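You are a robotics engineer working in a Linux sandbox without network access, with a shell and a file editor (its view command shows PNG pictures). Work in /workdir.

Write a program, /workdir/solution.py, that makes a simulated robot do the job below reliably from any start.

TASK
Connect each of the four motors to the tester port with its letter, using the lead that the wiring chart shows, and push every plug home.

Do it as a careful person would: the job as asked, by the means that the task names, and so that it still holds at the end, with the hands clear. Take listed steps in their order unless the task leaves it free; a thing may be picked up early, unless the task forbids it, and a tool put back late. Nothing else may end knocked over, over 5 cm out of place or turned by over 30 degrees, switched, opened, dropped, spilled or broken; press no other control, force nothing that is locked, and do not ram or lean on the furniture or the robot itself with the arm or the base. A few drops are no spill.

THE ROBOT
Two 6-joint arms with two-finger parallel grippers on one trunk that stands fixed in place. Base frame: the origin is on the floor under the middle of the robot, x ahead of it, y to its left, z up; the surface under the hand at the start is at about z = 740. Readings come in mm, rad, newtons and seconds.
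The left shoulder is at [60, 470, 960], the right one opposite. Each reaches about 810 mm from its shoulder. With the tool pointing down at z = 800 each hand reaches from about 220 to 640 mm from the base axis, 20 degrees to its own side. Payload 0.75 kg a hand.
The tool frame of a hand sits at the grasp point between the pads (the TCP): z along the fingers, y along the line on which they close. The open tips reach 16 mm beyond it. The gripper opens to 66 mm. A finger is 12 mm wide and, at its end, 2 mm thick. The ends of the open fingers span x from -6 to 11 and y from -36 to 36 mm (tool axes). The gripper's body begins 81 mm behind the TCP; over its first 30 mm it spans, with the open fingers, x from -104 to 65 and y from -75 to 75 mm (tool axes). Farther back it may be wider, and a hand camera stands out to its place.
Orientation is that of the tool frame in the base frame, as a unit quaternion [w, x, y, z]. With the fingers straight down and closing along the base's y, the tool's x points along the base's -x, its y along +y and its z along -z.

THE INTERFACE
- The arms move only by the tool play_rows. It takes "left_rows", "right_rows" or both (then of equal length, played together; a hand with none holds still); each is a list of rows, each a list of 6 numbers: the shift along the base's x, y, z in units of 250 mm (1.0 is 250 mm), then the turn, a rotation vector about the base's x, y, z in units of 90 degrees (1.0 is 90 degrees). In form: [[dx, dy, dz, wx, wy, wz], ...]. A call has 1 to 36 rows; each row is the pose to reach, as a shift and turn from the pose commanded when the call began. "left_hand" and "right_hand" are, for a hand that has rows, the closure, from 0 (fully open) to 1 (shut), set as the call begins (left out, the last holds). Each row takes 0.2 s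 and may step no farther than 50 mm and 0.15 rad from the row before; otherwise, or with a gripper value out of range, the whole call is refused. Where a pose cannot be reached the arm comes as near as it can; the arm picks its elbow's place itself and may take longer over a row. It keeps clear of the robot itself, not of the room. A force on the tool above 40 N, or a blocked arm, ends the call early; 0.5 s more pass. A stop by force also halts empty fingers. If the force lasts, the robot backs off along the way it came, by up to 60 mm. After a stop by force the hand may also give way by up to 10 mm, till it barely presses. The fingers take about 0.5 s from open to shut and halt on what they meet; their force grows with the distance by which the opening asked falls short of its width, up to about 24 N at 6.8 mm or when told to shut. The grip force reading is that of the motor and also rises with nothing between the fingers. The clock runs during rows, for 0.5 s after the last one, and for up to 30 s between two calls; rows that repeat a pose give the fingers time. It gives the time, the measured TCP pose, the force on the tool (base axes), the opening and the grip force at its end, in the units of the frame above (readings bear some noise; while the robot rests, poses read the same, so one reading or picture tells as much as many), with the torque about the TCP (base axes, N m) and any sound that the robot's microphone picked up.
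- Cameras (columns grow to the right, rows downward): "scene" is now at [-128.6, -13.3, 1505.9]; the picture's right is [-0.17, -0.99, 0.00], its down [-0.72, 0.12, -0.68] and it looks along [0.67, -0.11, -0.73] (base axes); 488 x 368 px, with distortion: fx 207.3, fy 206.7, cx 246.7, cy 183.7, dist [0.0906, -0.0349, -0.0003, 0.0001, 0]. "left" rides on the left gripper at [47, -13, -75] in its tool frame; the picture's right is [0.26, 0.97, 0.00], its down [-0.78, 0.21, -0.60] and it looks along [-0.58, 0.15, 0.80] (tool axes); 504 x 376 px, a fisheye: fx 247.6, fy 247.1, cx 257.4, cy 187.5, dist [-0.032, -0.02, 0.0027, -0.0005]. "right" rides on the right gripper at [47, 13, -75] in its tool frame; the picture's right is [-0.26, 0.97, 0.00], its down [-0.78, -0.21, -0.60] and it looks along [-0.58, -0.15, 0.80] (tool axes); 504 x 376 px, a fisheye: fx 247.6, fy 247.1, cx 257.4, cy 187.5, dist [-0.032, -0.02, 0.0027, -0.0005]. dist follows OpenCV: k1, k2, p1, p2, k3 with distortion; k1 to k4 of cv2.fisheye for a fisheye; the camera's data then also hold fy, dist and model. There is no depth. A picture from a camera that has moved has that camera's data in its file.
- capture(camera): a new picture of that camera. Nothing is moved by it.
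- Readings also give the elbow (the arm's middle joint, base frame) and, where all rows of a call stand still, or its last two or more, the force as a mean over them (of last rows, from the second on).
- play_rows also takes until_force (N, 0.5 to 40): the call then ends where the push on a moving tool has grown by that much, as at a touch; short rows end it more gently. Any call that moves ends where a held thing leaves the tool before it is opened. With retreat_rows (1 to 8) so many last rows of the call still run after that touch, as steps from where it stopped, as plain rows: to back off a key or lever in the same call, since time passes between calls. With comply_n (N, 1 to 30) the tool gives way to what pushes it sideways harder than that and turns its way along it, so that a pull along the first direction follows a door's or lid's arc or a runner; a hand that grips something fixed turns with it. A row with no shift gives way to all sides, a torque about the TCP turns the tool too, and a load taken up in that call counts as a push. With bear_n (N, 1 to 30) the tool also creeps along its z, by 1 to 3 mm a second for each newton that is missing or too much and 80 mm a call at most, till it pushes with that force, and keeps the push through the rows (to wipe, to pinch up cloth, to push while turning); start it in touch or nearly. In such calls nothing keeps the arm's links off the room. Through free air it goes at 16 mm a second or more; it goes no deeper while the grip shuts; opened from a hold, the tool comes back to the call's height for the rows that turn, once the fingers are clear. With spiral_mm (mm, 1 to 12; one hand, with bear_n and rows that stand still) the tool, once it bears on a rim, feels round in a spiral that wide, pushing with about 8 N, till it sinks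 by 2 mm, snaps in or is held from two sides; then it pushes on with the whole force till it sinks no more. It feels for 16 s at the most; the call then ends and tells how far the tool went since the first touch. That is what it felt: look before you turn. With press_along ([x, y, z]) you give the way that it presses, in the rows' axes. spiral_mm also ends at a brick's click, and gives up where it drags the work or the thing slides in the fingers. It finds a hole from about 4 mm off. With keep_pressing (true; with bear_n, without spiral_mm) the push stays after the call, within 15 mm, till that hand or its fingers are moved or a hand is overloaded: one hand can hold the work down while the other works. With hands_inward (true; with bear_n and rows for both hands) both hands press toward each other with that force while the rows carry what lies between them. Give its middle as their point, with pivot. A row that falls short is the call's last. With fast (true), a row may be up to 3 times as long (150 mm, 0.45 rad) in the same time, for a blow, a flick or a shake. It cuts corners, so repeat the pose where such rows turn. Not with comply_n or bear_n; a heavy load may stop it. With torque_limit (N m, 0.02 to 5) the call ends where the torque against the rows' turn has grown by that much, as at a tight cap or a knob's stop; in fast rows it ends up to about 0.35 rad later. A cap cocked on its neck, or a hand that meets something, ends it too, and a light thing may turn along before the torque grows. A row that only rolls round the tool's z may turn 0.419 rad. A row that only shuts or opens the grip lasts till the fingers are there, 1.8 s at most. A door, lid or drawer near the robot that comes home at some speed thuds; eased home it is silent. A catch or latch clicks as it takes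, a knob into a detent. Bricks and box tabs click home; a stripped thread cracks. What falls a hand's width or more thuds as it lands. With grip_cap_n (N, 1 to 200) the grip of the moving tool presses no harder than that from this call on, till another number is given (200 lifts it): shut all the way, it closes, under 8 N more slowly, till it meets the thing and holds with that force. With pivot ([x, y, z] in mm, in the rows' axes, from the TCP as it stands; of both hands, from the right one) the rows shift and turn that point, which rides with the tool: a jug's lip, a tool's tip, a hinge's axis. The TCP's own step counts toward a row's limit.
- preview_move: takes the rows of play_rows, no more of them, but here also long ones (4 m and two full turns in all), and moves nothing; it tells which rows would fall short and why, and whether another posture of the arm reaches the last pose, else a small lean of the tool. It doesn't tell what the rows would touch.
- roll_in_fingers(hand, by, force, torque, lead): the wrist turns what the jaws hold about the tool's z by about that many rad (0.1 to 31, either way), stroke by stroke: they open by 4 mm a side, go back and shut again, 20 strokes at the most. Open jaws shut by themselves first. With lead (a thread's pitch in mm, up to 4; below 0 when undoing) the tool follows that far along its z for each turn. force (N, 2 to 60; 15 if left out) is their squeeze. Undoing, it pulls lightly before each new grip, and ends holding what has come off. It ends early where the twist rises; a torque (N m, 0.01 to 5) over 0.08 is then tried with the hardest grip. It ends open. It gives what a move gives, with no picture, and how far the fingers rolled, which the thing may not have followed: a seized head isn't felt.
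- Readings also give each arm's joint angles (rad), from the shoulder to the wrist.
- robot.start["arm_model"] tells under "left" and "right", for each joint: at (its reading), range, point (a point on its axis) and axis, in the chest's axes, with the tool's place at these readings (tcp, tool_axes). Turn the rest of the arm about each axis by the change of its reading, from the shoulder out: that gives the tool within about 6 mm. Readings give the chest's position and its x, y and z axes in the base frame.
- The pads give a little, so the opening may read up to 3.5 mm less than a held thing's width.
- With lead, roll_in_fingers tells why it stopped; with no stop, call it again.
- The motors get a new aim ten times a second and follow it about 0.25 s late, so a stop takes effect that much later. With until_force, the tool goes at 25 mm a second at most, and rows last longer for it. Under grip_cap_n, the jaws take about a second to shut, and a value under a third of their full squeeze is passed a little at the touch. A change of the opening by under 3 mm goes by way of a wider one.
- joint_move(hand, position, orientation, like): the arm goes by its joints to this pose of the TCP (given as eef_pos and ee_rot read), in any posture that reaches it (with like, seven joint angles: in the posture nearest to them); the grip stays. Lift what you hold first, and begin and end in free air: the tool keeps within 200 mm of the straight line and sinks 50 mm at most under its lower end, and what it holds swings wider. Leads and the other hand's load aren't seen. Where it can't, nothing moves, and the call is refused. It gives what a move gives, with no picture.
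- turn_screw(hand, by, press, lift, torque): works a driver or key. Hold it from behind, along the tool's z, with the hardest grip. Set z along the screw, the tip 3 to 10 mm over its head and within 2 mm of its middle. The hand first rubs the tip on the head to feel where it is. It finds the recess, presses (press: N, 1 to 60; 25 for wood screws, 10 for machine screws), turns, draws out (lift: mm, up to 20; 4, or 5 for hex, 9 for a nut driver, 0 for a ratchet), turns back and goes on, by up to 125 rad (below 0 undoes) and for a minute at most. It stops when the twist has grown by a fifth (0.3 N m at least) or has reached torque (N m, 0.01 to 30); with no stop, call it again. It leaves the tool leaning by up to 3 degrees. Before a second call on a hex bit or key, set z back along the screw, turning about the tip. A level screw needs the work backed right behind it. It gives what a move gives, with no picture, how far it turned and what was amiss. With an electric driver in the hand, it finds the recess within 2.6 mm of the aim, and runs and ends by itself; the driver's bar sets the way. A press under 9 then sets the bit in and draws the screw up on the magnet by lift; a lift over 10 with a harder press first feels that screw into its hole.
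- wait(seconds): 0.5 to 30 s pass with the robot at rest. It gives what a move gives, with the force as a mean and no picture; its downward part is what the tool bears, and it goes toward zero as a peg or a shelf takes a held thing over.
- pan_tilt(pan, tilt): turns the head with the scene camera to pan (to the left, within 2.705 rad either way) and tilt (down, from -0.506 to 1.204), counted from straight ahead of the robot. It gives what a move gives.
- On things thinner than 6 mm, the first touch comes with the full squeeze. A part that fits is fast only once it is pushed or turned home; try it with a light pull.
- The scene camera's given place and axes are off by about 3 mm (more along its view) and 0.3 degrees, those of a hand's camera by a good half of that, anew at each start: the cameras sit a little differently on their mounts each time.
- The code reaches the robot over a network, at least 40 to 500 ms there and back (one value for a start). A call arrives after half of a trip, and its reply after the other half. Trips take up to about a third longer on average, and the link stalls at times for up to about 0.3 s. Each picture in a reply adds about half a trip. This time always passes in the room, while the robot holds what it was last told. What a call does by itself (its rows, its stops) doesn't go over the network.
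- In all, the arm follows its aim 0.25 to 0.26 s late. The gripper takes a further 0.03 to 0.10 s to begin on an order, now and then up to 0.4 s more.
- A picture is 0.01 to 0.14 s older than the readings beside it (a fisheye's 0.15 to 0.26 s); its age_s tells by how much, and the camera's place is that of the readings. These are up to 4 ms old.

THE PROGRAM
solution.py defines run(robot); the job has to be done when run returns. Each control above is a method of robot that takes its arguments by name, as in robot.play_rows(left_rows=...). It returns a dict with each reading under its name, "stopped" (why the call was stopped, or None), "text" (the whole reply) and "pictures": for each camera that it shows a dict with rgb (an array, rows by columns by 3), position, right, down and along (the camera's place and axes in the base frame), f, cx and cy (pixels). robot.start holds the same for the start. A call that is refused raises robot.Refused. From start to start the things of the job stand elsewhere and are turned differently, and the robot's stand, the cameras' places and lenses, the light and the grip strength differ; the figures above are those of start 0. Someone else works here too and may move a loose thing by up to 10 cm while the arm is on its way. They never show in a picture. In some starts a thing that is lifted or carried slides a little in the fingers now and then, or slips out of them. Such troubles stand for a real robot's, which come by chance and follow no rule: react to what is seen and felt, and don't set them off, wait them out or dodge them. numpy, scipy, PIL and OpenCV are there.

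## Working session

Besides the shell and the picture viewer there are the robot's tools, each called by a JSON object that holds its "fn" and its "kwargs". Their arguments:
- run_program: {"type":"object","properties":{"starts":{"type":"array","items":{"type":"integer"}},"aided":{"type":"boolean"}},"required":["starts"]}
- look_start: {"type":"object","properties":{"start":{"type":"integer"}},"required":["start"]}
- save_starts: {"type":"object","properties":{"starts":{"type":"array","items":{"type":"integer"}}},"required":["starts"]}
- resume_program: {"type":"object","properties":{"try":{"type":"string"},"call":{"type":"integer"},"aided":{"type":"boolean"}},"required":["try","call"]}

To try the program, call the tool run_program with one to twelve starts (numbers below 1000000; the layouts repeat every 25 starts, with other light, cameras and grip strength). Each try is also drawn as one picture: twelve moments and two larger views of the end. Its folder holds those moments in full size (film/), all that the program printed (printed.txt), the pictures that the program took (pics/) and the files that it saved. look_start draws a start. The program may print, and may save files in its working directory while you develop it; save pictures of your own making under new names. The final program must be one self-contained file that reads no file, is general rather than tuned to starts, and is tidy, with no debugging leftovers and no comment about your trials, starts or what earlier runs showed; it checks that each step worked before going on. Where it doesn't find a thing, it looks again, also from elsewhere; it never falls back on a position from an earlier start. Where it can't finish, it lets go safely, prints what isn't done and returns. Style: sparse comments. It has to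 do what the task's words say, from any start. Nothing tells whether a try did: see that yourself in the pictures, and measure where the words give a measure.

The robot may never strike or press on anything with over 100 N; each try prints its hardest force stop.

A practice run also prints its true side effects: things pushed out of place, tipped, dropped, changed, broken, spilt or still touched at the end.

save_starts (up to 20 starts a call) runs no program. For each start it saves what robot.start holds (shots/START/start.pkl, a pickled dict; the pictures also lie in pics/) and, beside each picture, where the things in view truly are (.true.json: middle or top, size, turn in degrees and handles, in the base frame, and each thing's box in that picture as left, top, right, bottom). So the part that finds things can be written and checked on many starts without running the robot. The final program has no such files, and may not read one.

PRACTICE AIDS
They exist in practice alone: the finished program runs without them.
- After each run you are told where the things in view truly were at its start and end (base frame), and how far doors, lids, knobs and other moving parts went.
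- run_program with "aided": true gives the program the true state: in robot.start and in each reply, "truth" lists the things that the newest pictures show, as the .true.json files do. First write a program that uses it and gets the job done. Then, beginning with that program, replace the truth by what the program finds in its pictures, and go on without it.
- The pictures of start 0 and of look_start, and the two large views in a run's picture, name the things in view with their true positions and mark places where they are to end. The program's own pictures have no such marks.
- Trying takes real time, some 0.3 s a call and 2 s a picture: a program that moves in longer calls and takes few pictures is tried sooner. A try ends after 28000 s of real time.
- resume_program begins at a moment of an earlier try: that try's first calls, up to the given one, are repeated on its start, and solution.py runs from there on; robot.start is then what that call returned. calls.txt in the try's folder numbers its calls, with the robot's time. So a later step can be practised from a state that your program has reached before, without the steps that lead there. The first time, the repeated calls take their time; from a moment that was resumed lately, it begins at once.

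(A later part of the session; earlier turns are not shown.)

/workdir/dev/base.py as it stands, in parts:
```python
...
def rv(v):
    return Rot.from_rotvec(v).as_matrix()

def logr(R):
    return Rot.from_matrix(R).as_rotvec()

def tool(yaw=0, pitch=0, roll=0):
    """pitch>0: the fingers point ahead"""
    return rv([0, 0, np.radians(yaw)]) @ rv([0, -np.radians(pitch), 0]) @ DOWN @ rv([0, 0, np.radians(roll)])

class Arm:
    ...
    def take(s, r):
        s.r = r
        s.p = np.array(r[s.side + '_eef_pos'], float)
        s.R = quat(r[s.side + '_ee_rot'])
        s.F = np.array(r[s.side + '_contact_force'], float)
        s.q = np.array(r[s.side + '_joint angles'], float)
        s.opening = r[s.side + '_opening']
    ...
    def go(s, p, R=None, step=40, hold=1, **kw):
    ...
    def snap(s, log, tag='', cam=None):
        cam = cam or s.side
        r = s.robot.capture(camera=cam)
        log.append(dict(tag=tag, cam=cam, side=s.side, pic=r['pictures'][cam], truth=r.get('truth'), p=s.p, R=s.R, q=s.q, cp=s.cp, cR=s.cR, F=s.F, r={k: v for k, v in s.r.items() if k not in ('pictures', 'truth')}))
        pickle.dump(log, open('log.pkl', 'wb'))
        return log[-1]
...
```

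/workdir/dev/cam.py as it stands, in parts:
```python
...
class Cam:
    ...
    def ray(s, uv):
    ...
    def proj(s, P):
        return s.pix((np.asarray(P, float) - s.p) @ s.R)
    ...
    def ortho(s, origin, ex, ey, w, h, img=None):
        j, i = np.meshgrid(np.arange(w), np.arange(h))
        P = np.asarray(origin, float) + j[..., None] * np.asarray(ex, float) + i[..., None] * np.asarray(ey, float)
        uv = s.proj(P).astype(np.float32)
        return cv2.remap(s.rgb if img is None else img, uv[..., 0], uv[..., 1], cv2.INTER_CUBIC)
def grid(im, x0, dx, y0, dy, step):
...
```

View /workdir/v/m.png

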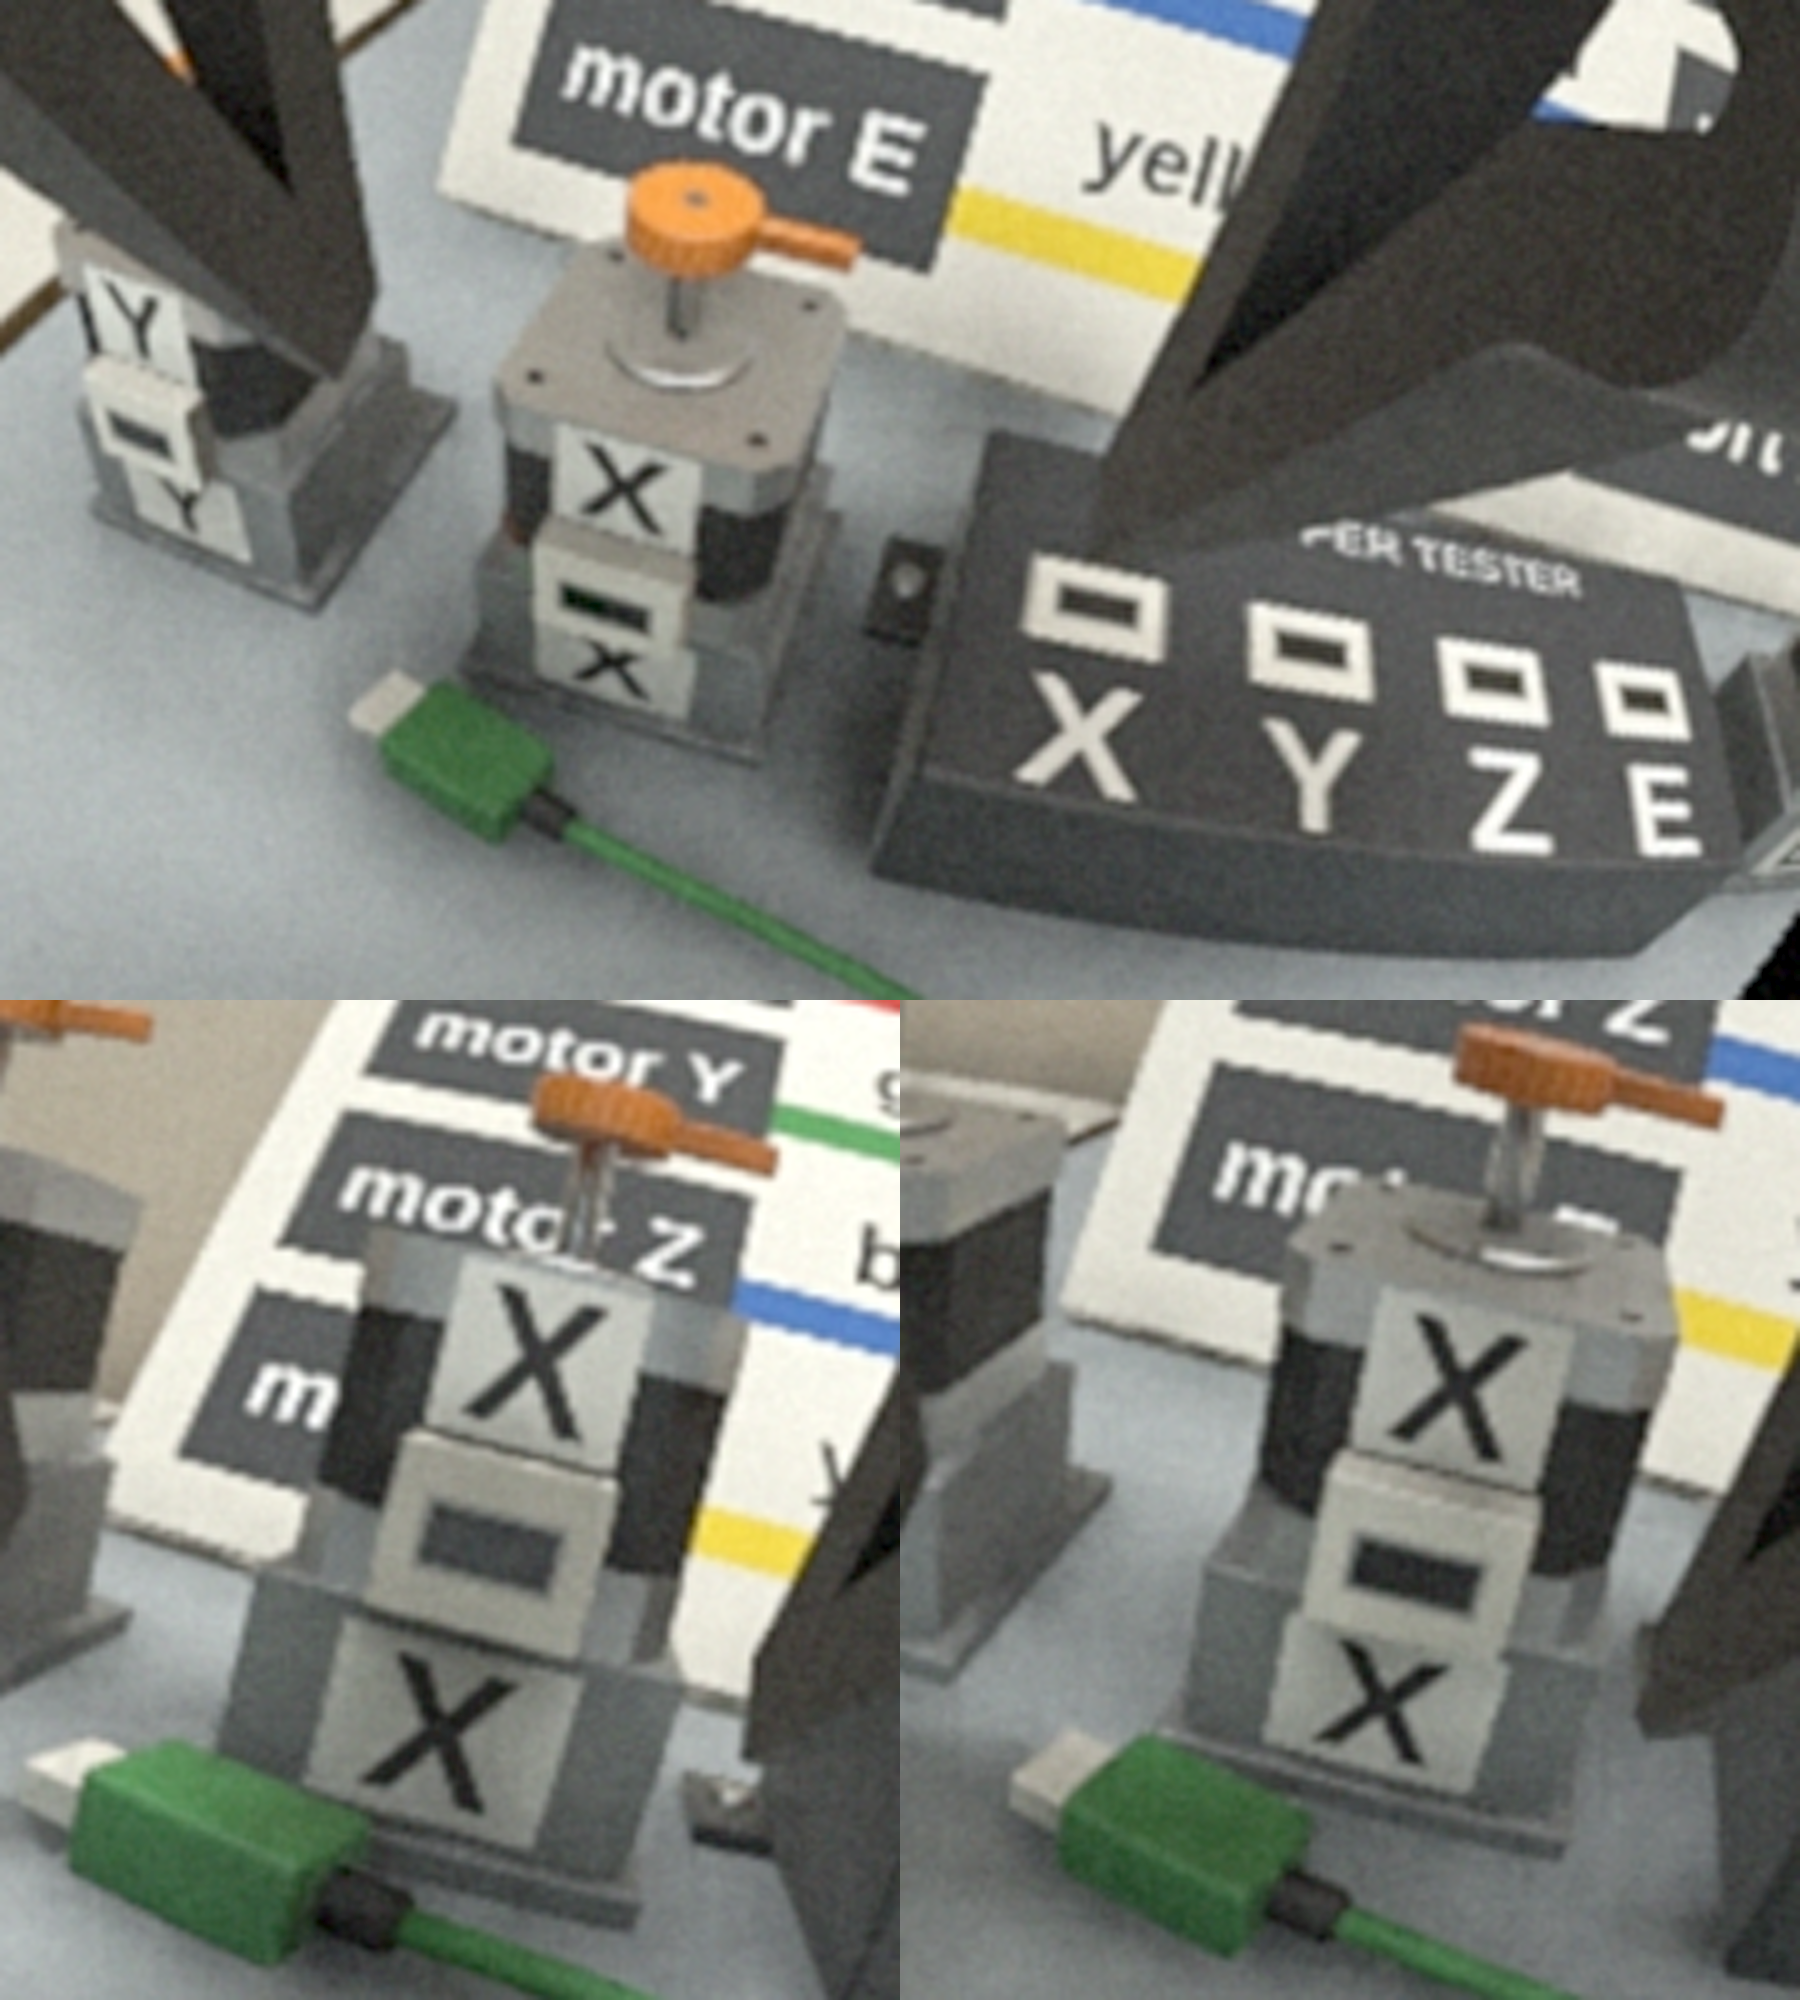

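```bash
cd /workdir; cat > dev/ba0.py <<'EOF'
import pickle,sys
sys.path.insert(0,'dev')
from cam import *
from base import rv,logr
from scipy.optimize import least_squares
L0=pickle.load(open('runs/003_start0/log.pkl','rb'))
def A(X,Y): return (40+(1799.5-X)/5-.5, 30+(999.5-Y)/5-.5)
def B(X,Y): return (150+(899.5-X)/5-.5, 70+(1999.5-Y)/5-.5)
def C(X,Y): return (150+(1799.5-X)/5-.5, 65+(1999.5-Y)/5-.5)
names=dict(tx0=502,tx1=580,tw=80,tz=772,px=540,pp=38,yc=-10,my=125,my2=205,sx=515,sz=773,ux=520,uz=791,lx=517,lz=755,fx=541,fz=825,bx=515,bw=25,mz=800,sw=11,sh=8,pl=24)
keys=list(names)
def pts(d):
    globals().update(d)
    a=np.array([np.sin(np.radians(14)),np.cos(np.radians(14)),0]); w=np.array([a[1],-a[0],0]); c=np.array([499,138,746.]); z=np.array([0,0,1.])
    m=yc+my
    rr=c-16*a
    o=[]
    for i,uv in enumerate([(1097,608),(1312,652),(1494,683),(1643,703)]): o.append((1,A(*uv),[px,yc+pp*(1.5-i),tz]))
    o+=[(1,A(990,432),[tx1,yc+tw,tz]),(1,A(1680,582),[tx1,yc-tw,tz]),(1,A(918,770),[tx0,yc+tw,tz]),(1,A(1742,865),[tx0,yc-tw,tz]),(1,A(872,875),[tx0,yc+tw,740]),(1,A(1635,955),[tx0,yc-tw,740])]
    o+=[(1,A(628,490),[ux,m,uz]),(1,A(604,607),[sx,m,sz]),(1,A(610,668),[lx,m,lz]),(1,A(697,198),[fx,m,fz]),(1,A(757,768),[bx,m-bw,740]),(1,A(143,437),[sx,yc+my2,sz]),(1,A(315,610),[bx,yc+my2-bw,740])]
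    o+=[(1,A(536,377),[fx-15.5,m+15.5,mz]),(1,A(757,440),[fx-15.5,m-15.5,mz]),(1,A(809,305),[fx+15.5,m-15.5,mz]),(1,A(617,257),[fx+15.5,m+15.5,mz])]
    o+=[(3,B(537,1362),[ux,m,uz]),(3,B(488,1548),[sx,m,sz]),(3,B(440,1732),[lx,m,lz]),(3,B(633,1928),[bx,m-bw,740]),(3,B(405,1445),[sx,m+sw,sz+sh]),(3,B(615,1492),[sx,m-sw,sz+sh]),(3,B(578,1657),[sx,m-sw,sz-sh]),(3,B(367,1605),[sx,m+sw,sz-sh])]
    o+=[(2,C(1458,1387),[ux,m,uz]),(2,C(1415,1575),[sx,m,sz]),(2,C(1385,1703),[lx,m,lz]),(2,C(1562,1855),[bx,m-bw,740]),(2,C(1340,1247),[fx-15.5,m+15.5,mz]),(2,C(1632,1315),[fx-15.5,m-15.5,mz]),(2,C(1325,1478),[sx,m+sw,sz+sh]),(2,C(1532,1520),[sx,m-sw,sz+sh]),(2,C(1500,1660),[sx,m-sw,sz-sh])]
    o+=[(1,A(495,845),rr-8.5*w-6*z),(1,A(553,755),rr+8.5*w+6*z),(1,A(445,680),rr+8.5*w+6*z+pl*a),(1,A(378,735),rr-8.5*w+6*z+pl*a),(1,A(568,830),c-22*a)]
    o+=[(3,B(272,1968),rr-8.5*w-6*z),(3,B(372,1812),rr+8.5*w+6*z),(3,B(66,1862),rr-8.5*w-6*z+pl*a),(3,B(82,1775),rr-8.5*w+6*z+pl*a),(3,B(405,1930),c-22*a)]
    o+=[(2,C(1230,1958),rr-8.5*w-6*z),(2,C(1312,1808),rr+8.5*w+6*z),(2,C(1148,1733),rr+8.5*w+6*z+pl*a),(2,C(1063,1800),rr-8.5*w+6*z+pl*a),(2,C(1340,1925),c-22*a)]
    return o
cams={i:Cam(L0[i]['pictures']['left']) for i in (1,2,3)}
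base={i:(c.p.copy(),c.R.copy()) for i,c in cams.items()}
x0=np.array([names[k] for k in keys],float)
def f(x):
    for n,i in enumerate(cams):
        e=x[len(keys)+6*n:][:6]; cams[i].p=base[i][0]+e[:3]; cams[i].R=rv(e[3:])@base[i][1]
    r=[cams[i].proj(P)-uv for i,uv,P in pts(dict(zip(keys,x)))]
    return np.r_[np.ravel(r),(x[:len(keys)]-x0)*0.03,(x[keys.index('tw')]-80)*1,(x[keys.index('yc')]+10)*0.3]
s=least_squares(f,np.r_[x0,np.zeros(18)],loss='soft_l1')
print({k:round(float(v),1) for k,v in zip(keys,s.x)}); print(np.abs(s.fun).mean(),np.abs(s.fun).max()); f(s.x)
for n in range(3): e=s.x[len(keys)+6*n:][:6]; print(e[:3].round(1),np.degrees(e[3:]).round(1))
a=grid(cams[1].ortho([tx1+5,yc+85,tz],[0,-.1,0],[-.1,0,0],1700,900),85,-.1,tx1+5,-.1,10)
m=yc+my
b=np.hstack([grid(cams[i].ortho([x,m+28,808],[0,-.1,0],[0,0,-.1],566,720),28,-.1,808,-.1,5) for i,x in ((3,ux),(3,sx),(3,lx))])
cv2.imwrite('v/m.png',np.vstack([a[:,:1698],b])[...,::-1])
EOF
python3 dev/ba0.py
```

```text
{'tx0': 504.0, 'tx1': 577.2, 'tw': 80.0, 'tz': 774.9, 'px': 541.7, 'pp': 38.4, 'yc': -12.1, 'my': 129.2, 'my2': 212.7, 'sx': 514.2, 'sz': 778.5, 'ux': 519.9, 'uz': 798.1, 'lx': 518.0, 'lz': 757.6, 'fx': 541.2, 'fz': 832.8, 'bx': 518.8, 'bw': 26.3, 'mz': 808.2, 'sw': 11.0, 'sh': 8.6, 'pl': 23.1}
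0.4754745712262798 3.762350989616351
[ 0.3 -4.3  1.7] [ 0.5 -0.3  3.1]
[-0.5 -7.3  1.5] [ 0.6 -0.2  3.4]
[-1.7 -6.5 -2. ] [-1.1 -1.7  1.9]
```

View /workdir/v/m.png

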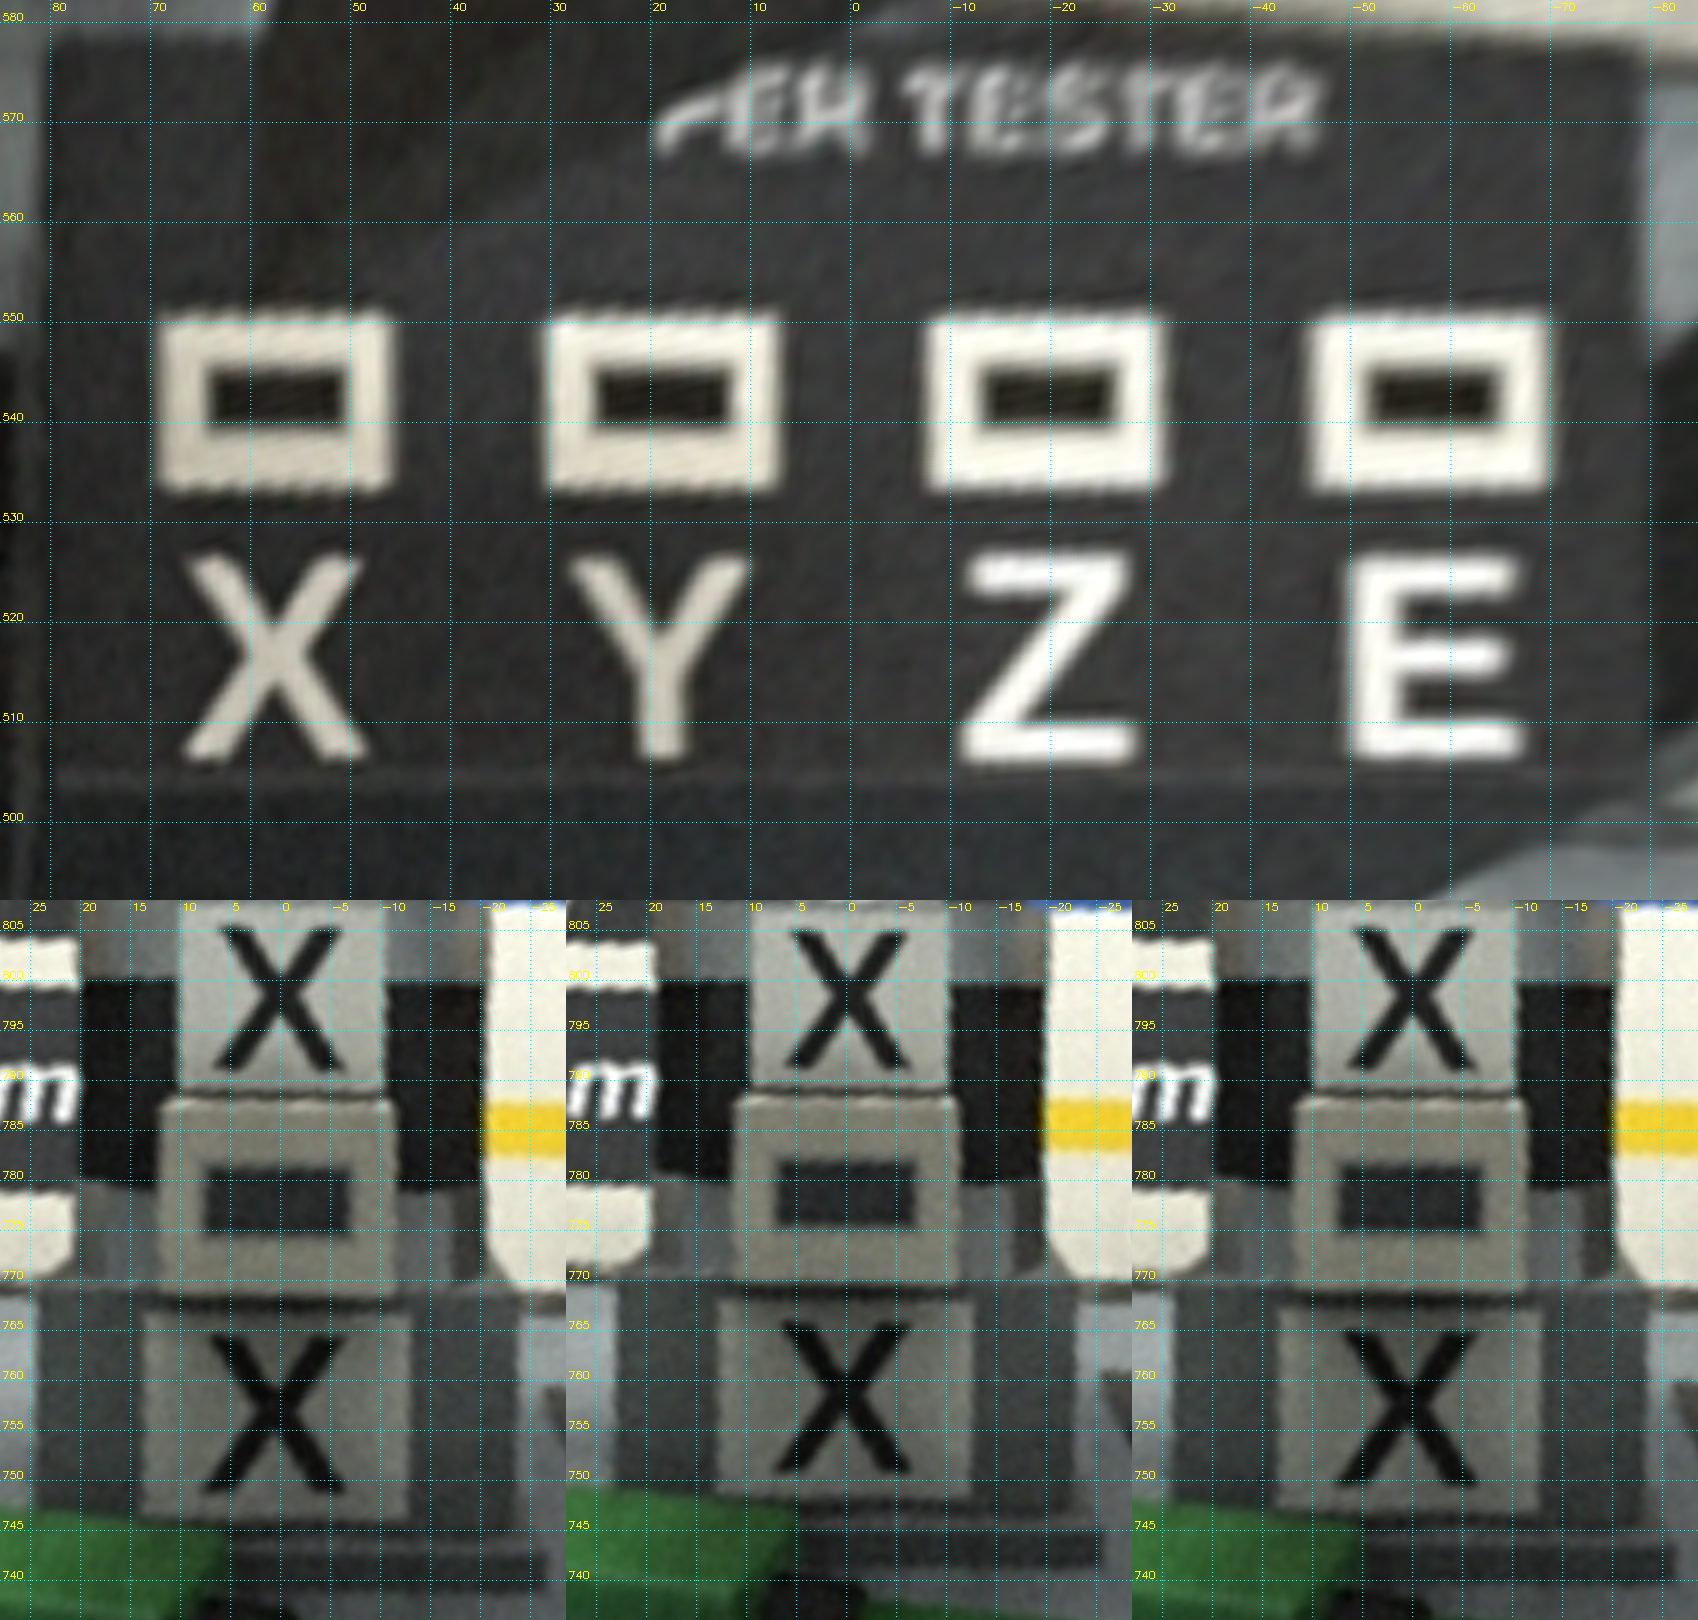

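```bash
cd /workdir; cat > dev/rig.py <<'EOF'
import numpy as np, cv2
from scipy.optimize import least_squares
from cam import Cam
from base import rv, logr
GLYPHS = {
 'X': [(355,-705),(0,-144),(-353,-705),(-665,-705),(-177,36),(-624,705),(-312,705),(0,206),(314,705),(624,705),(196,36),(665,-705)],
 'Y': [(148,-127),(148,-705),(-146,-705),(-146,-127),(-648,705),(-339,705),(0,108),(341,705),(650,705)],
 'Z': [(566,-705),(-565,-705),(-565,-496),(197,473),(-489,473),(-489,705),(525,705),(525,499),(-237,-474),(566,-474)],
 'E': [(-546,-705),(-546,705),(562,705),(562,476),(-251,476),(-251,122),(501,122),(501,-106),(-251,-106),(-251,-477),(603,-477),(603,-705)]}
RES = 8
def rect(w, h): return np.array([(-w,-h),(w,-h),(w,h),(-w,h)])/2
def texture(ground, *shapes):
    t = np.full((40*RES+1, 40*RES+1), ground*255, np.uint8)
    for poly, v in shapes:
        big = np.zeros((t.shape[0]*4,)*2, np.uint8)
        cv2.fillPoly(big, [np.round((np.array(poly)+20)*RES*4+1.5).astype(np.int32)], 255)
        m = cv2.resize(big, t.shape, interpolation=cv2.INTER_AREA)/255.
        t = t*(1-m)+v*255*m
    return (t/255).astype(np.float32)
def glyph(l, w, h): return np.array(GLYPHS[l])*[w/1410, h/1410]
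DIM = dict(tz=34.9, pp=38.0, tlx=-25.2, m1=129., m2=212., sx=-27.5, sz=38.5, ux=-21.8, uz=58.1, lx=-23.7, lz=17.6)
class Mark:
    def __init__(s, name, c, up, size, tex):
        s.name, s.c, s.size, s.tex = name, np.array(c, float), size, tex
        s.ex, s.ey = np.array([0,-1.,0]), np.array(up, float); s.n = np.cross(s.ex, s.ey)
def centres(d):
    o = {}
    for i, l in enumerate('XYZE'):
        y = d['pp']*(1.5-i); o['p'+l] = [0, y, d['tz']]; o['t'+l] = [d['tlx'], y, d['tz']]
    for l, y in zip('YXEZ', (d['m2'], d['m1'], -d['m1'], -d['m2'])):
        o['s'+l] = [d['sx'], y, d['sz']]; o['u'+l] = [d['ux'], y, d['uz']]; o['l'+l] = [d['lx'], y, d['lz']]
    return {k: np.array(v) for k, v in o.items()}
def marks(d=DIM):
    C = centres(d); o = []
    port = texture(0, (rect(23,17),1), (rect(13.8,6.8),0)); sock = texture(1, (rect(13.8,6.8),0))
    for l in 'XYZE':
        o += [Mark('p'+l, C['p'+l], (1,0,0), (30,24), port), Mark('t'+l, C['t'+l], (1,0,0), (28,24), texture(0,(glyph(l,19.6,20),1))),
              Mark('s'+l, C['s'+l], (0,0,1), (20.5,14.5), sock), Mark('u'+l, C['u'+l], (0,0,1), (18.5,17), texture(1,(glyph(l,13.5,14.2),0))),
              Mark('l'+l, C['l'+l], (0,0,1), (23,18), texture(1,(glyph(l,14.5,15.2),0)))]
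    return o
_rays = {}
def rays(c):
    k = (tuple(c.f), tuple(c.c), c.rgb.shape)
    if k not in _rays:
        h, w = c.rgb.shape[:2]; _rays[k] = c.ray(np.dstack(np.meshgrid(np.arange(w), np.arange(h))))
    return _rays[k]
def draw(c, m, blur=1.0):
    if (c.p-m.c)@m.n < 0.2*np.linalg.norm(c.p-m.c) or (m.c-c.p)@c.R[:,2] < 0.45*np.linalg.norm(c.p-m.c): return None
    q = c.proj(m.c+rect(*m.size)@np.array([m.ex,m.ey])); h, w = c.rgb.shape[:2]
    x0,y0 = np.maximum(np.floor(q.min(0)).astype(int)-3,0); x1,y1 = np.minimum(np.ceil(q.max(0)).astype(int)+4,[w,h])
    if x1-x0<10 or y1-y0<10: return None
    d = rays(c)[y0:y1,x0:x1]@c.R.T
    P = c.p+d*(((m.c-c.p)@m.n)/np.minimum(d@m.n,-1e-3))[...,None]-m.c
    ab = np.dstack([P@m.ex,P@m.ey]).astype(np.float32)
    big = (cv2.resize(ab,None,fx=4,fy=4,interpolation=cv2.INTER_LINEAR)+20)*RES
    S = cv2.resize(cv2.remap(m.tex,big,None,cv2.INTER_LINEAR,borderMode=cv2.BORDER_REPLICATE),(x1-x0,y1-y0),interpolation=cv2.INTER_AREA)
    S = cv2.GaussianBlur(S,(0,0),blur)
    ok = (np.abs(ab[...,0])<m.size[0]/2)&(np.abs(ab[...,1])<m.size[1]/2)
    if m.name[0]=='l':
        t = ((m.c[0]-4.5)-c.p[0])/d[...,0]; ok &= (c.p[2]+t*d[...,2]) < m.c[2]+11.3
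    return (x0,y0,x1,y1),S,ok,ab
def ncc(g, box, S, ok, n):
    x0,y0,x1,y1 = box
    G = cv2.copyMakeBorder(g,n,n,n,n,cv2.BORDER_CONSTANT)[y0:y1+2*n,x0:x1+2*n]
    w = ok.astype(np.float32); N = w.sum(); T = ((S-S[ok].mean())*w).astype(np.float32)
    cc = lambda a,b: cv2.matchTemplate(a,b,cv2.TM_CCORR)
    var = cc(G*G,w)-cc(G,w)**2/N
    return cc(G,T)/np.sqrt((np.maximum(var,0)+N*16)*((T*T).sum()+1e-6))
def gray(c): return c.rgb.astype(np.float32).mean(2)
def coarse(c, M, n=45):
    g = gray(c); best = None; R0 = c.R.copy()
    for roll in np.radians([-6,-3,0,3,6]):
        c.R = R0@rv([0,0,roll]); tot = 0; maps=[]
        for m in M:
            o = draw(c,m,1.3)
            if o is None or o[2].sum()<40: continue
            s = np.maximum(ncc(cv2.GaussianBlur(g,(0,0),0.8),*o[:3],n),0)**3
            maps.append((m,s)); tot = tot+cv2.dilate(s,np.ones((5,5)))
        if not maps: continue
        tot = cv2.GaussianBlur(tot,(0,0),1); i,j = np.unravel_index(tot.argmax(),tot.shape)
        if best is None or tot.max()>best[0]:
            obs=[]
            for m,s in maps:
                i0,j0=max(i-4,0),max(j-4,0); sub=s[i0:i+5,j0:j+5]; a,b=np.unravel_index(sub.argmax(),sub.shape)
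                if sub.max()>0.6**3: obs.append((m,c.proj(m.c)+[j0+b-n,i0+a-n],1.0))
            best = (tot.max(),obs)
    c.R = R0
    return best
def solve(c, obs, p0, R0, sp=8, sr=0.07):
    def f(x):
        c.p,c.R = p0+x[:3],rv(x[3:])@R0
        r = np.array([(c.proj(m.c)-uv)/s for m,uv,s in obs]); n = np.linalg.norm(r,axis=1,keepdims=True)+1e-9
        return np.r_[(r*np.sqrt(4*np.log1p(n*n/4))/n).ravel(),x[:3]/sp,x[3:]/sr]
    f(least_squares(f,np.r_[c.p-p0,logr(c.R@R0.T)],x_scale=[1,1,1,.01,.01,.01]).x)
def fine(c, M, n=3, thr=0.85, blur=1.0):
    g = gray(c); obs=[]
    for m in M:
        o = draw(c,m,blur)
        if o is None or o[2].sum()<40: continue
        s = ncc(g,*o[:3],n); i,j = np.unravel_index(s.argmax(),s.shape)
        if s.max()<thr or not(0<i<2*n and 0<j<2*n): continue
        gr = np.array([s[i,j+1]-s[i,j-1],s[i+1,j]-s[i-1,j]])/2; xy=(s[i+1,j+1]+s[i-1,j-1]-s[i+1,j-1]-s[i-1,j+1])/4
        H = np.array([[s[i,j+1]+s[i,j-1]-2*s[i,j],xy],[xy,s[i+1,j]+s[i-1,j]-2*s[i,j]]])
        obs.append((m,c.proj(m.c)+[j-n,i-n]-np.linalg.solve(H,gr),0.1+3*(1-s.max())))
    return obs
def locate(c, M, origin):
    c.p = c.p-origin; p0,R0 = c.p.copy(),c.R.copy()
    b = coarse(c,M)
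    if b is None or len(b[1])<3: return []
    solve(c,b[1],p0,R0)
    for n,t in ((4,.75),(3,.85),(2,.88)):
        obs = fine(c,M,n,t)
        if len(obs)<3: return []
        solve(c,obs,p0,R0)
    return obs
EOF
cat > dev/ba1.py <<'EOF'
import pickle,sys,time
sys.path.insert(0,'dev')
from rig import *
L0=pickle.load(open('runs/003_start0/log.pkl','rb'))
L=pickle.load(open('runs/004_start0/log.pkl','rb'))
pics=[l['pictures']['left'] for l in L0[:8]]+[l['pic'] for l in L[1:]]
M=marks(); O=np.array([541.7,-11,740]); data=[]
for i,p in enumerate(pics):
    c=Cam(p); p0,R0=c.p-O,c.R.copy(); t=time.time()
    obs=locate(c,M,O)
    if obs:
        e=np.array([c.proj(m.c)-uv for m,uv,s in obs])
        print(i,p0.round(0),(c.p-p0).round(1),np.degrees(logr(c.R@R0.T)).round(1),' '.join(m.name for m,_,_ in obs),np.abs(e).mean().round(2),round(time.time()-t,1))
        if len(obs)>=5: data.append((c,obs))
    else: print(i,'fail')
keys=list(DIM)
base=[(c.p.copy(),c.R.copy()) for c,o in data]
def f(x):
    C=centres(dict(zip(keys,x))); r=[]
    for n,(c,obs) in enumerate(data):
        e=x[len(keys)+6*n:][:6]; c.p=base[n][0]+e[:3]; c.R=rv(e[3:])@base[n][1]
        r+=list(((c.proj(np.array([C[m.name] for m,_,_ in obs]))-np.array([o[1] for o in obs]))/np.array([[o[2]] for o in obs])).ravel())
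    return np.r_[r,(x[0]-DIM['tz'])*100,(x[1]-38)*100]
s=least_squares(f,np.r_[[DIM[k] for k in keys],np.zeros(6*len(data))],loss='soft_l1')
print({k:round(float(v),2) for k,v in zip(keys,s.x)},np.abs(s.fun).mean()); f(s.x)
C=centres(dict(zip(keys,s.x))); res={}
for c,obs in data:
    for m,uv,_ in obs:
        d=c.ray(uv)@c.R.T; P=c.p+d*((C[m.name]-c.p)@m.n)/(d@m.n)-C[m.name]; res.setdefault(m.name,[]).append([P@m.ex,P@m.ey])
for k,v in sorted(res.items()): print(k,len(v),np.mean(v,0).round(2),np.std(v,0).round(2))
EOF
python3 dev/ba1.py
```

```text
0 [-171.  101.  238.] [ 4.7 -4.2  5.1] [2.  0.7 3.2] pX sX uX lX sY uY lY sE 0.18 0.2
1 [-132.   99.  180.] [ 2.7 -4.5  2.3] [0.8 0.4 3.2] pX tX sX uX lX pY tY sY uY lY pZ tZ pE tE 0.2 0.2
2 [-140.  129.  105.] [ 0.3 -4.2  1.7] [-0.1 -0.1  2.7] tX sX uX lX tY pZ tZ pE 0.16 0.1
3 [-150.  129.   58.] [-1.2 -0.5 -6.6] [-1.7 -3.7 -0.4] sX uX lX 0.03 0.1
4 [-129.  195.   81.] [-1.5 -1.5 -2.1] [ 0.6 -1.3  1.6] sY uY lY 0.03 0.1
5 [-112.  157.  111.] [-1.2 -5.3  1.5] [ 1.  -0.3  3.6] pX tX lX pY lY 0.2 0.1
6 [-89. 155. 134.] [ 2.2 -4.2  2.7] [1.6 0.8 3.5] tX tY lY 0.04 0.1
7 fail
8 [-222.  192.  142.] [-1.5  0.3  1.9] [ 0.3 -0.4  1.6] sY uY lY 0.01 0.1
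9 [-184.  192.  104.] [-3.2  0.7 -2.4] [ 0.1 -1.6  1. ] sY uY lY 0.02 0.1
10 [-185.  123.  102.] [-2.5  0.6 -1.3] [-0.3 -1.4  1. ] sX uX lX 0.01 0.1
11 [-182.  179.  127.] [1.2 8.4 1.5] [-0.5  0.5 -1.3] sX uX lX 0.12 0.1
12 [-174.   56.  132.] [ 1.8 -5.5  1.8] [ 0.2 -0.8  2.9] sX uX lX pY tY uY pZ tZ pE tE 0.12 0.1
13 [-177.   22.  163.] [ 3.  -4.5  5.3] [0.4 0.8 3.1] pX tX pY tY lY sZ lZ sE lE 0.28 0.3
14 [-139.    6.  191.] [ 3.6 -1.2 -2.6] [1.8 0.8 3.5] pX tX pY tY pZ tZ sZ sE lE 0.19 0.2
15 [-196.  -22.  101.] [ 0.1 -4.6 -1. ] [-0.4 -0.1  2.9] sX lX lY pZ tZ pE tE 0.17 0.2
16 [-174. -230.  224.] [-5.1  3.  -4.9] [-4.1  0.1  2.8] pX tX pY tY pZ tZ pE tE sE uE lE 0.15 0.1
17 [-174. -230.  224.] [-5.1  3.1 -5. ] [-4.1  0.2  2.8] pX tX pY tY pZ tZ pE tE sE uE lE 0.15 0.1
18 [-217. -167.  144.] [-0.9  8.3  2.1] [-1.3 -2.2  3.5] sZ uZ lZ sE uE lE 0.13 0.1
19 [-184. -170.  103.] [-2.6  9.9  1.3] [-1.2 -1.9  3.9] sZ uZ lZ sE uE lE 0.2 0.1
20 [-183. -100.  102.] [-3.6  9.1  0.3] [-1.4 -2.7  4.1] pE tE sE uE lE 0.15 0.1
21 [-181. -156.  125.] [-2.6 10.   2.5] [-1.5 -1.3  3.5] sZ lZ pE tE sE uE lE 0.19 0.2
22 [-175.  -35.  130.] [ 0.9 11.1 -0.4] [-1.6 -4.1  2.3] pX tX pY tY tZ pE tE sE uE 0.27 0.1
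23 [-176.    1.  164.] [ 2.1 10.3  1.3] [-1.9 -2.9  1.2] sX lX pY tY sY lY pZ tZ sZ lZ pE tE lE 0.34 0.2
24 [-136.   15.  192.] [ 1.1  7.9 -6.5] [-3.3 -2.7 -1.5] sX lX pY tY sY lY pZ tZ sZ pE tE 0.26 0.2
25 [-196.   44.  100.] [-5.5 11.2 -0.4] [-0.6 -3.5  2.5] pX tX sX uX lX tZ pE tE sE uE 0.37 0.2
{'tz': 34.9, 'pp': 38.0, 'tlx': -25.41, 'm1': 128.01, 'm2': 210.21, 'sx': -27.31, 'sz': 37.84, 'ux': -21.41, 'uz': 56.99, 'lx': -21.46, 'lz': 16.0} 0.3442128744554074
lE 9 [-0.19  0.05] [0.12 0.14]
lX 9 [-0.1   0.02] [0.06 0.12]
lY 7 [ 0.01 -0.1 ] [0.14 0.17]
lZ 5 [-0.23 -0.04] [0.18 0.08]
pE 12 [ 0.07 -0.02] [0.08 0.04]
pX 9 [0.11 0.  ] [0.18 0.16]
pY 10 [ 0.1  -0.01] [0.06 0.06]
pZ 9 [0. 0.] [0.06 0.05]
sE 11 [ 0.09 -0.  ] [0.08 0.06]
sX 8 [ 0.03 -0.04] [0.07 0.08]
sY 4 [-0.02  0.02] [0.1  0.04]
sZ 7 [ 0.02 -0.02] [0.11 0.06]
tE 11 [-0.03  0.07] [0.09 0.07]
tX 9 [-0.11  0.06] [0.1  0.04]
tY 10 [-0.05 -0.09] [0.03 0.04]
tZ 11 [-0.03  0.02] [0.1  0.06]
uE 8 [-0.2  -0.07] [0.1  0.05]
uX 5 [-0.08  0.03] [0.06 0.06]
uY 3 [-0.03  0.03] [0.03 0.08]
uZ 2 [-0.12  0.01] [0.03 0.04]
```

```bash
cd /workdir
cat > dev/kin.py <<'EOF'
import numpy as np
def rot(a, t):
    K = np.array([[0,-a[2],a[1]],[a[2],0,-a[0]],[-a[1],a[0],0]])
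    return np.eye(3)+np.sin(t)*K+(1-np.cos(t))*K@K
def unit(v): return np.asarray(v,float)/np.linalg.norm(v)
def turn(axis, a, b):
    a = a-axis*(a@axis); b = b-axis*(b@axis)
    return np.arctan2(axis@np.cross(a,b), a@b)
class Kin:
    def __init__(s, start, side):
        m = start['arm_model'][side]; s.use = [0,1,3,4,5,6]; u = s.use
        o, C = np.array(start['chest position'],float), np.array(start['chest axes'],float)
        s.at = np.array(m['at'])[u]; s.lim = np.array(m['range'])[u]
        s.pt = o+np.array(m['point'])[u]@C; s.ax = np.array([unit(a) for a in np.array(m['axis'])[u]@C])
        s.p0 = o+np.array(m['tcp'])@C
        U,_,V = np.linalg.svd((np.array(m['tool_axes'])@C).T); s.R0 = U@V
        s.w0 = s.R0.T@(s.pt[4]-s.p0)
    def fk(s, q, jac=False):
        R, t = np.eye(3), np.zeros(3); A, P = [], []
        for a, p, d in zip(s.ax, s.pt, q-s.at):
            A.append(R@a); P.append(R@p+t)
            r = rot(a,d); t = t+R@(p-r@p); R = R@r
        p = R@s.p0+t
        if jac: return np.vstack([np.cross(A,p-np.array(P)).T, np.array(A).T])
        return p, R@s.R0
    def ik(s, p, R):
        S, E, W = s.pt[1], s.pt[2], s.pt[4]; a = s.ax
        w = p+R@s.w0-S; l1, l2, d = np.linalg.norm(E-S), np.linalg.norm(W-E), np.linalg.norm(w)
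        if d > l1+l2-0.5: return None
        d0 = turn(a[0], W-S, w); R0 = rot(a[0],d0)
        b0 = turn(a[2], E-S, W-E); d2 = np.sign(b0)*np.arccos((d*d-l1*l1-l2*l2)/(2*l1*l2))-b0; R2 = rot(a[2],d2)
        d1 = turn(a[1], E-S+R2@(W-E), R0.T@w)
        Q = (R0@rot(a[1],d1)@R2).T@R@s.R0.T; z = Q@a[5]
        c0 = turn(a[4], a[3], a[5]); d4 = np.sign(c0)*np.arccos(np.clip(a[3]@z,-1,1))-c0; R4 = rot(a[4],d4)
        d3 = turn(a[3], R4@a[5], z); d5 = turn(a[5], a[4], (rot(a[3],d3)@R4).T@Q@a[4])
        return (s.at+np.array([d0,d1,d2,d3,d4,d5])+np.pi)%(2*np.pi)-np.pi
EOF
python3 - <<'EOF'
import pickle,sys
sys.path.insert(0,'dev')
from kin import *
from base import logr
np.set_printoptions(suppress=True,linewidth=160)
st=pickle.load(open('shots/0/start.pkl','rb'))
L=pickle.load(open('runs/004_start0/log.pkl','rb'))
K={s:Kin(st,s) for s in ('left','right')}
print(K['left'].w0)
for l in L:
    k=K[l['side']]; q=l['q'][k.use]; p,R=k.fk(q); qc=k.ik(l['cp'],l['cR'])
    print(l['side'],(p-l['p']).round(1),np.degrees(logr(R@l['R'].T)).round(2),((k.ik(l['p'],l['R'])-q)*1000).round(0), None if qc is None else ((q-qc)*1000).round(0),l['F'])
EOF
```

```text
[  -0.05761746   -0.01051411 -199.73008429]
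left [ 0.2  0.  -0. ] [ 0.01 -0.1   0.01] [-0.  0. -0.  1.  2. -1.] [ -3.   6. -22.   7.  18.  -2.] [ 5.2 -1.4  1.3]
left [ 0.  -0.3  0.2] [-0.06 -0.07 -0.09] [-0.  1. -0.  1.  2. -0.] [  2. -18.  20.  13.  -0. -14.] [-2.9  4.   1.5]
left [ 0.2 -0.1  0.1] [ 0.   -0.02 -0.06] [ 0. -0.  1. -0.  0.  2.] [ -0. -13.  18.   1.  -5.  -8.] [-4.9  3.3  2.6]
left [-0.1 -0.1  0.1] [ 0.04 -0.02  0.  ] [-1. -0.  1.  0. -1. -0.] [  1. -15.  31. -15. -16.   7.] [-4.1  4.9  2. ]
left [0.2 0.2 0.2] [0.01 0.03 0.01] [ 1.  0.  1. -3. -1.  3.] [ -5.   9.   8.  17.  -6. -20.] [ 4.4 -5.6 -2.3]
left [ 0.1  0.1 -0.2] [0.1  0.08 0.  ] [ 0. -1.  2. -1. -2.  3.] [ -0. -14.  29.  -9. -14.  -0.] [-4.3  6.2  0.4]
left [-0.4 -0.2  0.2] [ 0.03  0.02 -0.18] [-1.  1. -1. -0.  0.  3.] [  4. -21.  47.  -5. -28.   3.] [-5.3  7.8  0.6]
left [ 0.3 -0.1  0.4] [-0.04 -0.08  0.01] [ 0.  1. -1.  1.  1. -0.] None [-4.   5.   0.5]
left [ 0.4  0.5 -0.2] [0.06 0.09 0.1 ] [ 1. -1.  1. -2. -2.  1.] [  28.  -56.  233. -175. -182.  188.] [  5.3 -10.8  -3. ]
right [ 0.5 -0.1  0.1] [ 0.1   0.09 -0.05] [ 1. -1.  1. -2. -2.  1.] [-10.   1.  -7. -16.  29.  23.] [-5.  -1.9  0.5]
right [ 0.5 -0.1  0.1] [ 0.1   0.09 -0.05] [ 1. -1.  1. -2. -2.  1.] [-10.   1.  -7. -16.  29.  23.] [-5.  -1.9  0.5]
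right [ 0.2 -0.7 -0.7] [-0.04  0.17 -0.07] [ 2. -1.  0. -4. -0.  4.] [ -0. -20.   8.   2.   1.  -7.] [0.2 0.8 2.5]
right [-0.1  0.5  0.1] [-0.01 -0.05  0.17] [-1.  0.  0.  2.  1.  1.] [  2. -16.  22.  -8.  -3.   6.] [-3.1 -3.1  1.9]
right [ 0.1 -0.1  0.1] [0.01 0.04 0.02] [ 1.  0.  0. -2.  0.  2.] [ -1. -14.  24. -11. -12.   7.] [-3.8 -4.8  1.1]
right [0.1 0.1 0.3] [ 0.07  0.02 -0.02] [ 0.  1.  0. -3.  0.  2.] [ -1.  14.   0.  14.   4. -14.] [ 5.3  5.9 -2.6]
right [ 0.2 -0.2  0.3] [-0.03  0.03 -0.  ] [ 1.  0.  1. -1. -1.  2.] [  2. -19.  38.  -9. -16.   2.] [-3.8 -6.8  1.4]
right [-0.3 -0.2 -0.3] [-0.07  0.05  0.06] [-0.  0. -1. -0. -0.  1.] [  4. -16.  33.  -1. -14.   4.] [-5.6 -8.3 -0.2]Traceback (most recent call last):
  File "<stdin>", line 12, in <module>
TypeError: unsupported operand type(s) for -: 'NoneType' and 'float'
```

```bash
cd /workdir; cat dev/base.py dev/kin.py > solution.py; cat >> solution.py <<'EOF'

def run(robot):
    L = Arm(robot, 'left'); Rr = Arm(robot, 'right'); K = Kin(robot.start, 'left')
    log = []
    def rec(tag): log.append(dict(tag=tag, p=L.p, R=L.R, q=L.q[K.use], cp=L.cp, cR=L.cR, F=L.F, M=L.r['left_moment'], t=L.r['time_s'], text=L.r['text']))
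    Rr.go([320, -400, 1000], tool())
    p0 = np.array([450,120,810.]); R0 = tool(0,35)
    L.go(p0, R0, hold=2); rec('a')
    for i in range(2):
        L.take(robot.wait(seconds=2)); rec('w')
    q0 = K.ik(p0, R0)
    for j in range(6):
        for d in [10,20,30,40,50,40,30,20,10,0,-10,-20,-30,-40,-50,-30,-10,0]:
            q = q0.copy(); q[j] += d/1000
            L.go(*K.fk(q), hold=1); rec('j%d' % j)
    for ax in range(3):
        for d in [3,6,9,12,15,12,9,6,3,0,-3,-6,-9,-12,-6,0]:
            p = p0.copy(); p[ax] += d
            L.go(p, R0, hold=1); rec('x%d' % ax)
    pickle.dump(log, open('log.pkl', 'wb'))
EOF
```

```text
(no output)
```

{"fn": "run_program", "kwargs": {"starts": [0]}}

```text
start 0: the program ran to its end; ended at 164 s after 160 calls; force stops 0; side effects: none; picture: runs/005_start0/film.png
truly, at the start (base frame, mm): blue motor lead middle [275.0, 10.0, 743.0]; blue motor plug middle [258.0, 201.0, 746.0], turned 5.0 degrees; blue motor plug middle [292.0, -182.0, 746.0], turned -175.0 degrees; red motor lead middle [359.0, 33.0, 743.0]; red motor plug middle [376.0, 224.0, 746.0], turned -5.0 degrees; red motor plug middle [342.0, -158.0, 746.0], turned 175.0 degrees; yellow motor lead middle [394.0, -132.0, 743.0]; yellow motor plug middle [368.0, 58.0, 746.0], turned 8.0 degrees; yellow motor plug middle [420.0, -322.0, 746.0], turned -172.0 degrees; green motor lead middle [447.0, -46.0, 744.0]; green motor plug middle [499.0, 138.0, 746.0], turned -14.0 degrees; green motor plug middle [382.0, -226.0, 746.0], turned 156.0 degrees; control board middle [455.0, -435.0, 750.0], turned -93.0 degrees; fan bridge middle [305.0, -470.0, 750.0], turned -87.0 degrees; wiring chart middle [720.0, -5.0, 873.0],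 turned -96.0 degrees; towel tray middle [440.0, 455.0, 752.0], turned -90.0 degrees
truly, at the end (base frame, mm): blue motor lead middle [275.0, 10.0, 743.0]; blue motor plug middle [258.0, 201.0, 746.0], turned 5.0 degrees; blue motor plug middle [292.0, -182.0, 746.0], turned -175.0 degrees; red motor lead middle [359.0, 33.0, 743.0]; red motor plug middle [376.0, 224.0, 746.0], turned -5.0 degrees; red motor plug middle [342.0, -158.0, 746.0], turned 175.0 degrees; yellow motor lead middle [394.0, -132.0, 743.0]; yellow motor plug middle [368.0, 58.0, 746.0], turned 8.0 degrees; yellow motor plug middle [420.0, -322.0, 746.0], turned -172.0 degrees; green motor lead middle [447.0, -46.0, 744.0]; green motor plug middle [499.0, 138.0, 746.0], turned -14.0 degrees; green motor plug middle [382.0, -226.0, 746.0], turned 156.0 degrees; fan bridge middle [305.0, -470.0, 750.0], turned -87.0 degrees; wiring chart middle [720.0, -5.0, 873.0], turned -96.0 degrees; control board middle [455.0, -435.0, 750.0], turned -93.0 degrees; towel tray middle [440.0, 455.0, 752.0], turned -90.0 degrees
```

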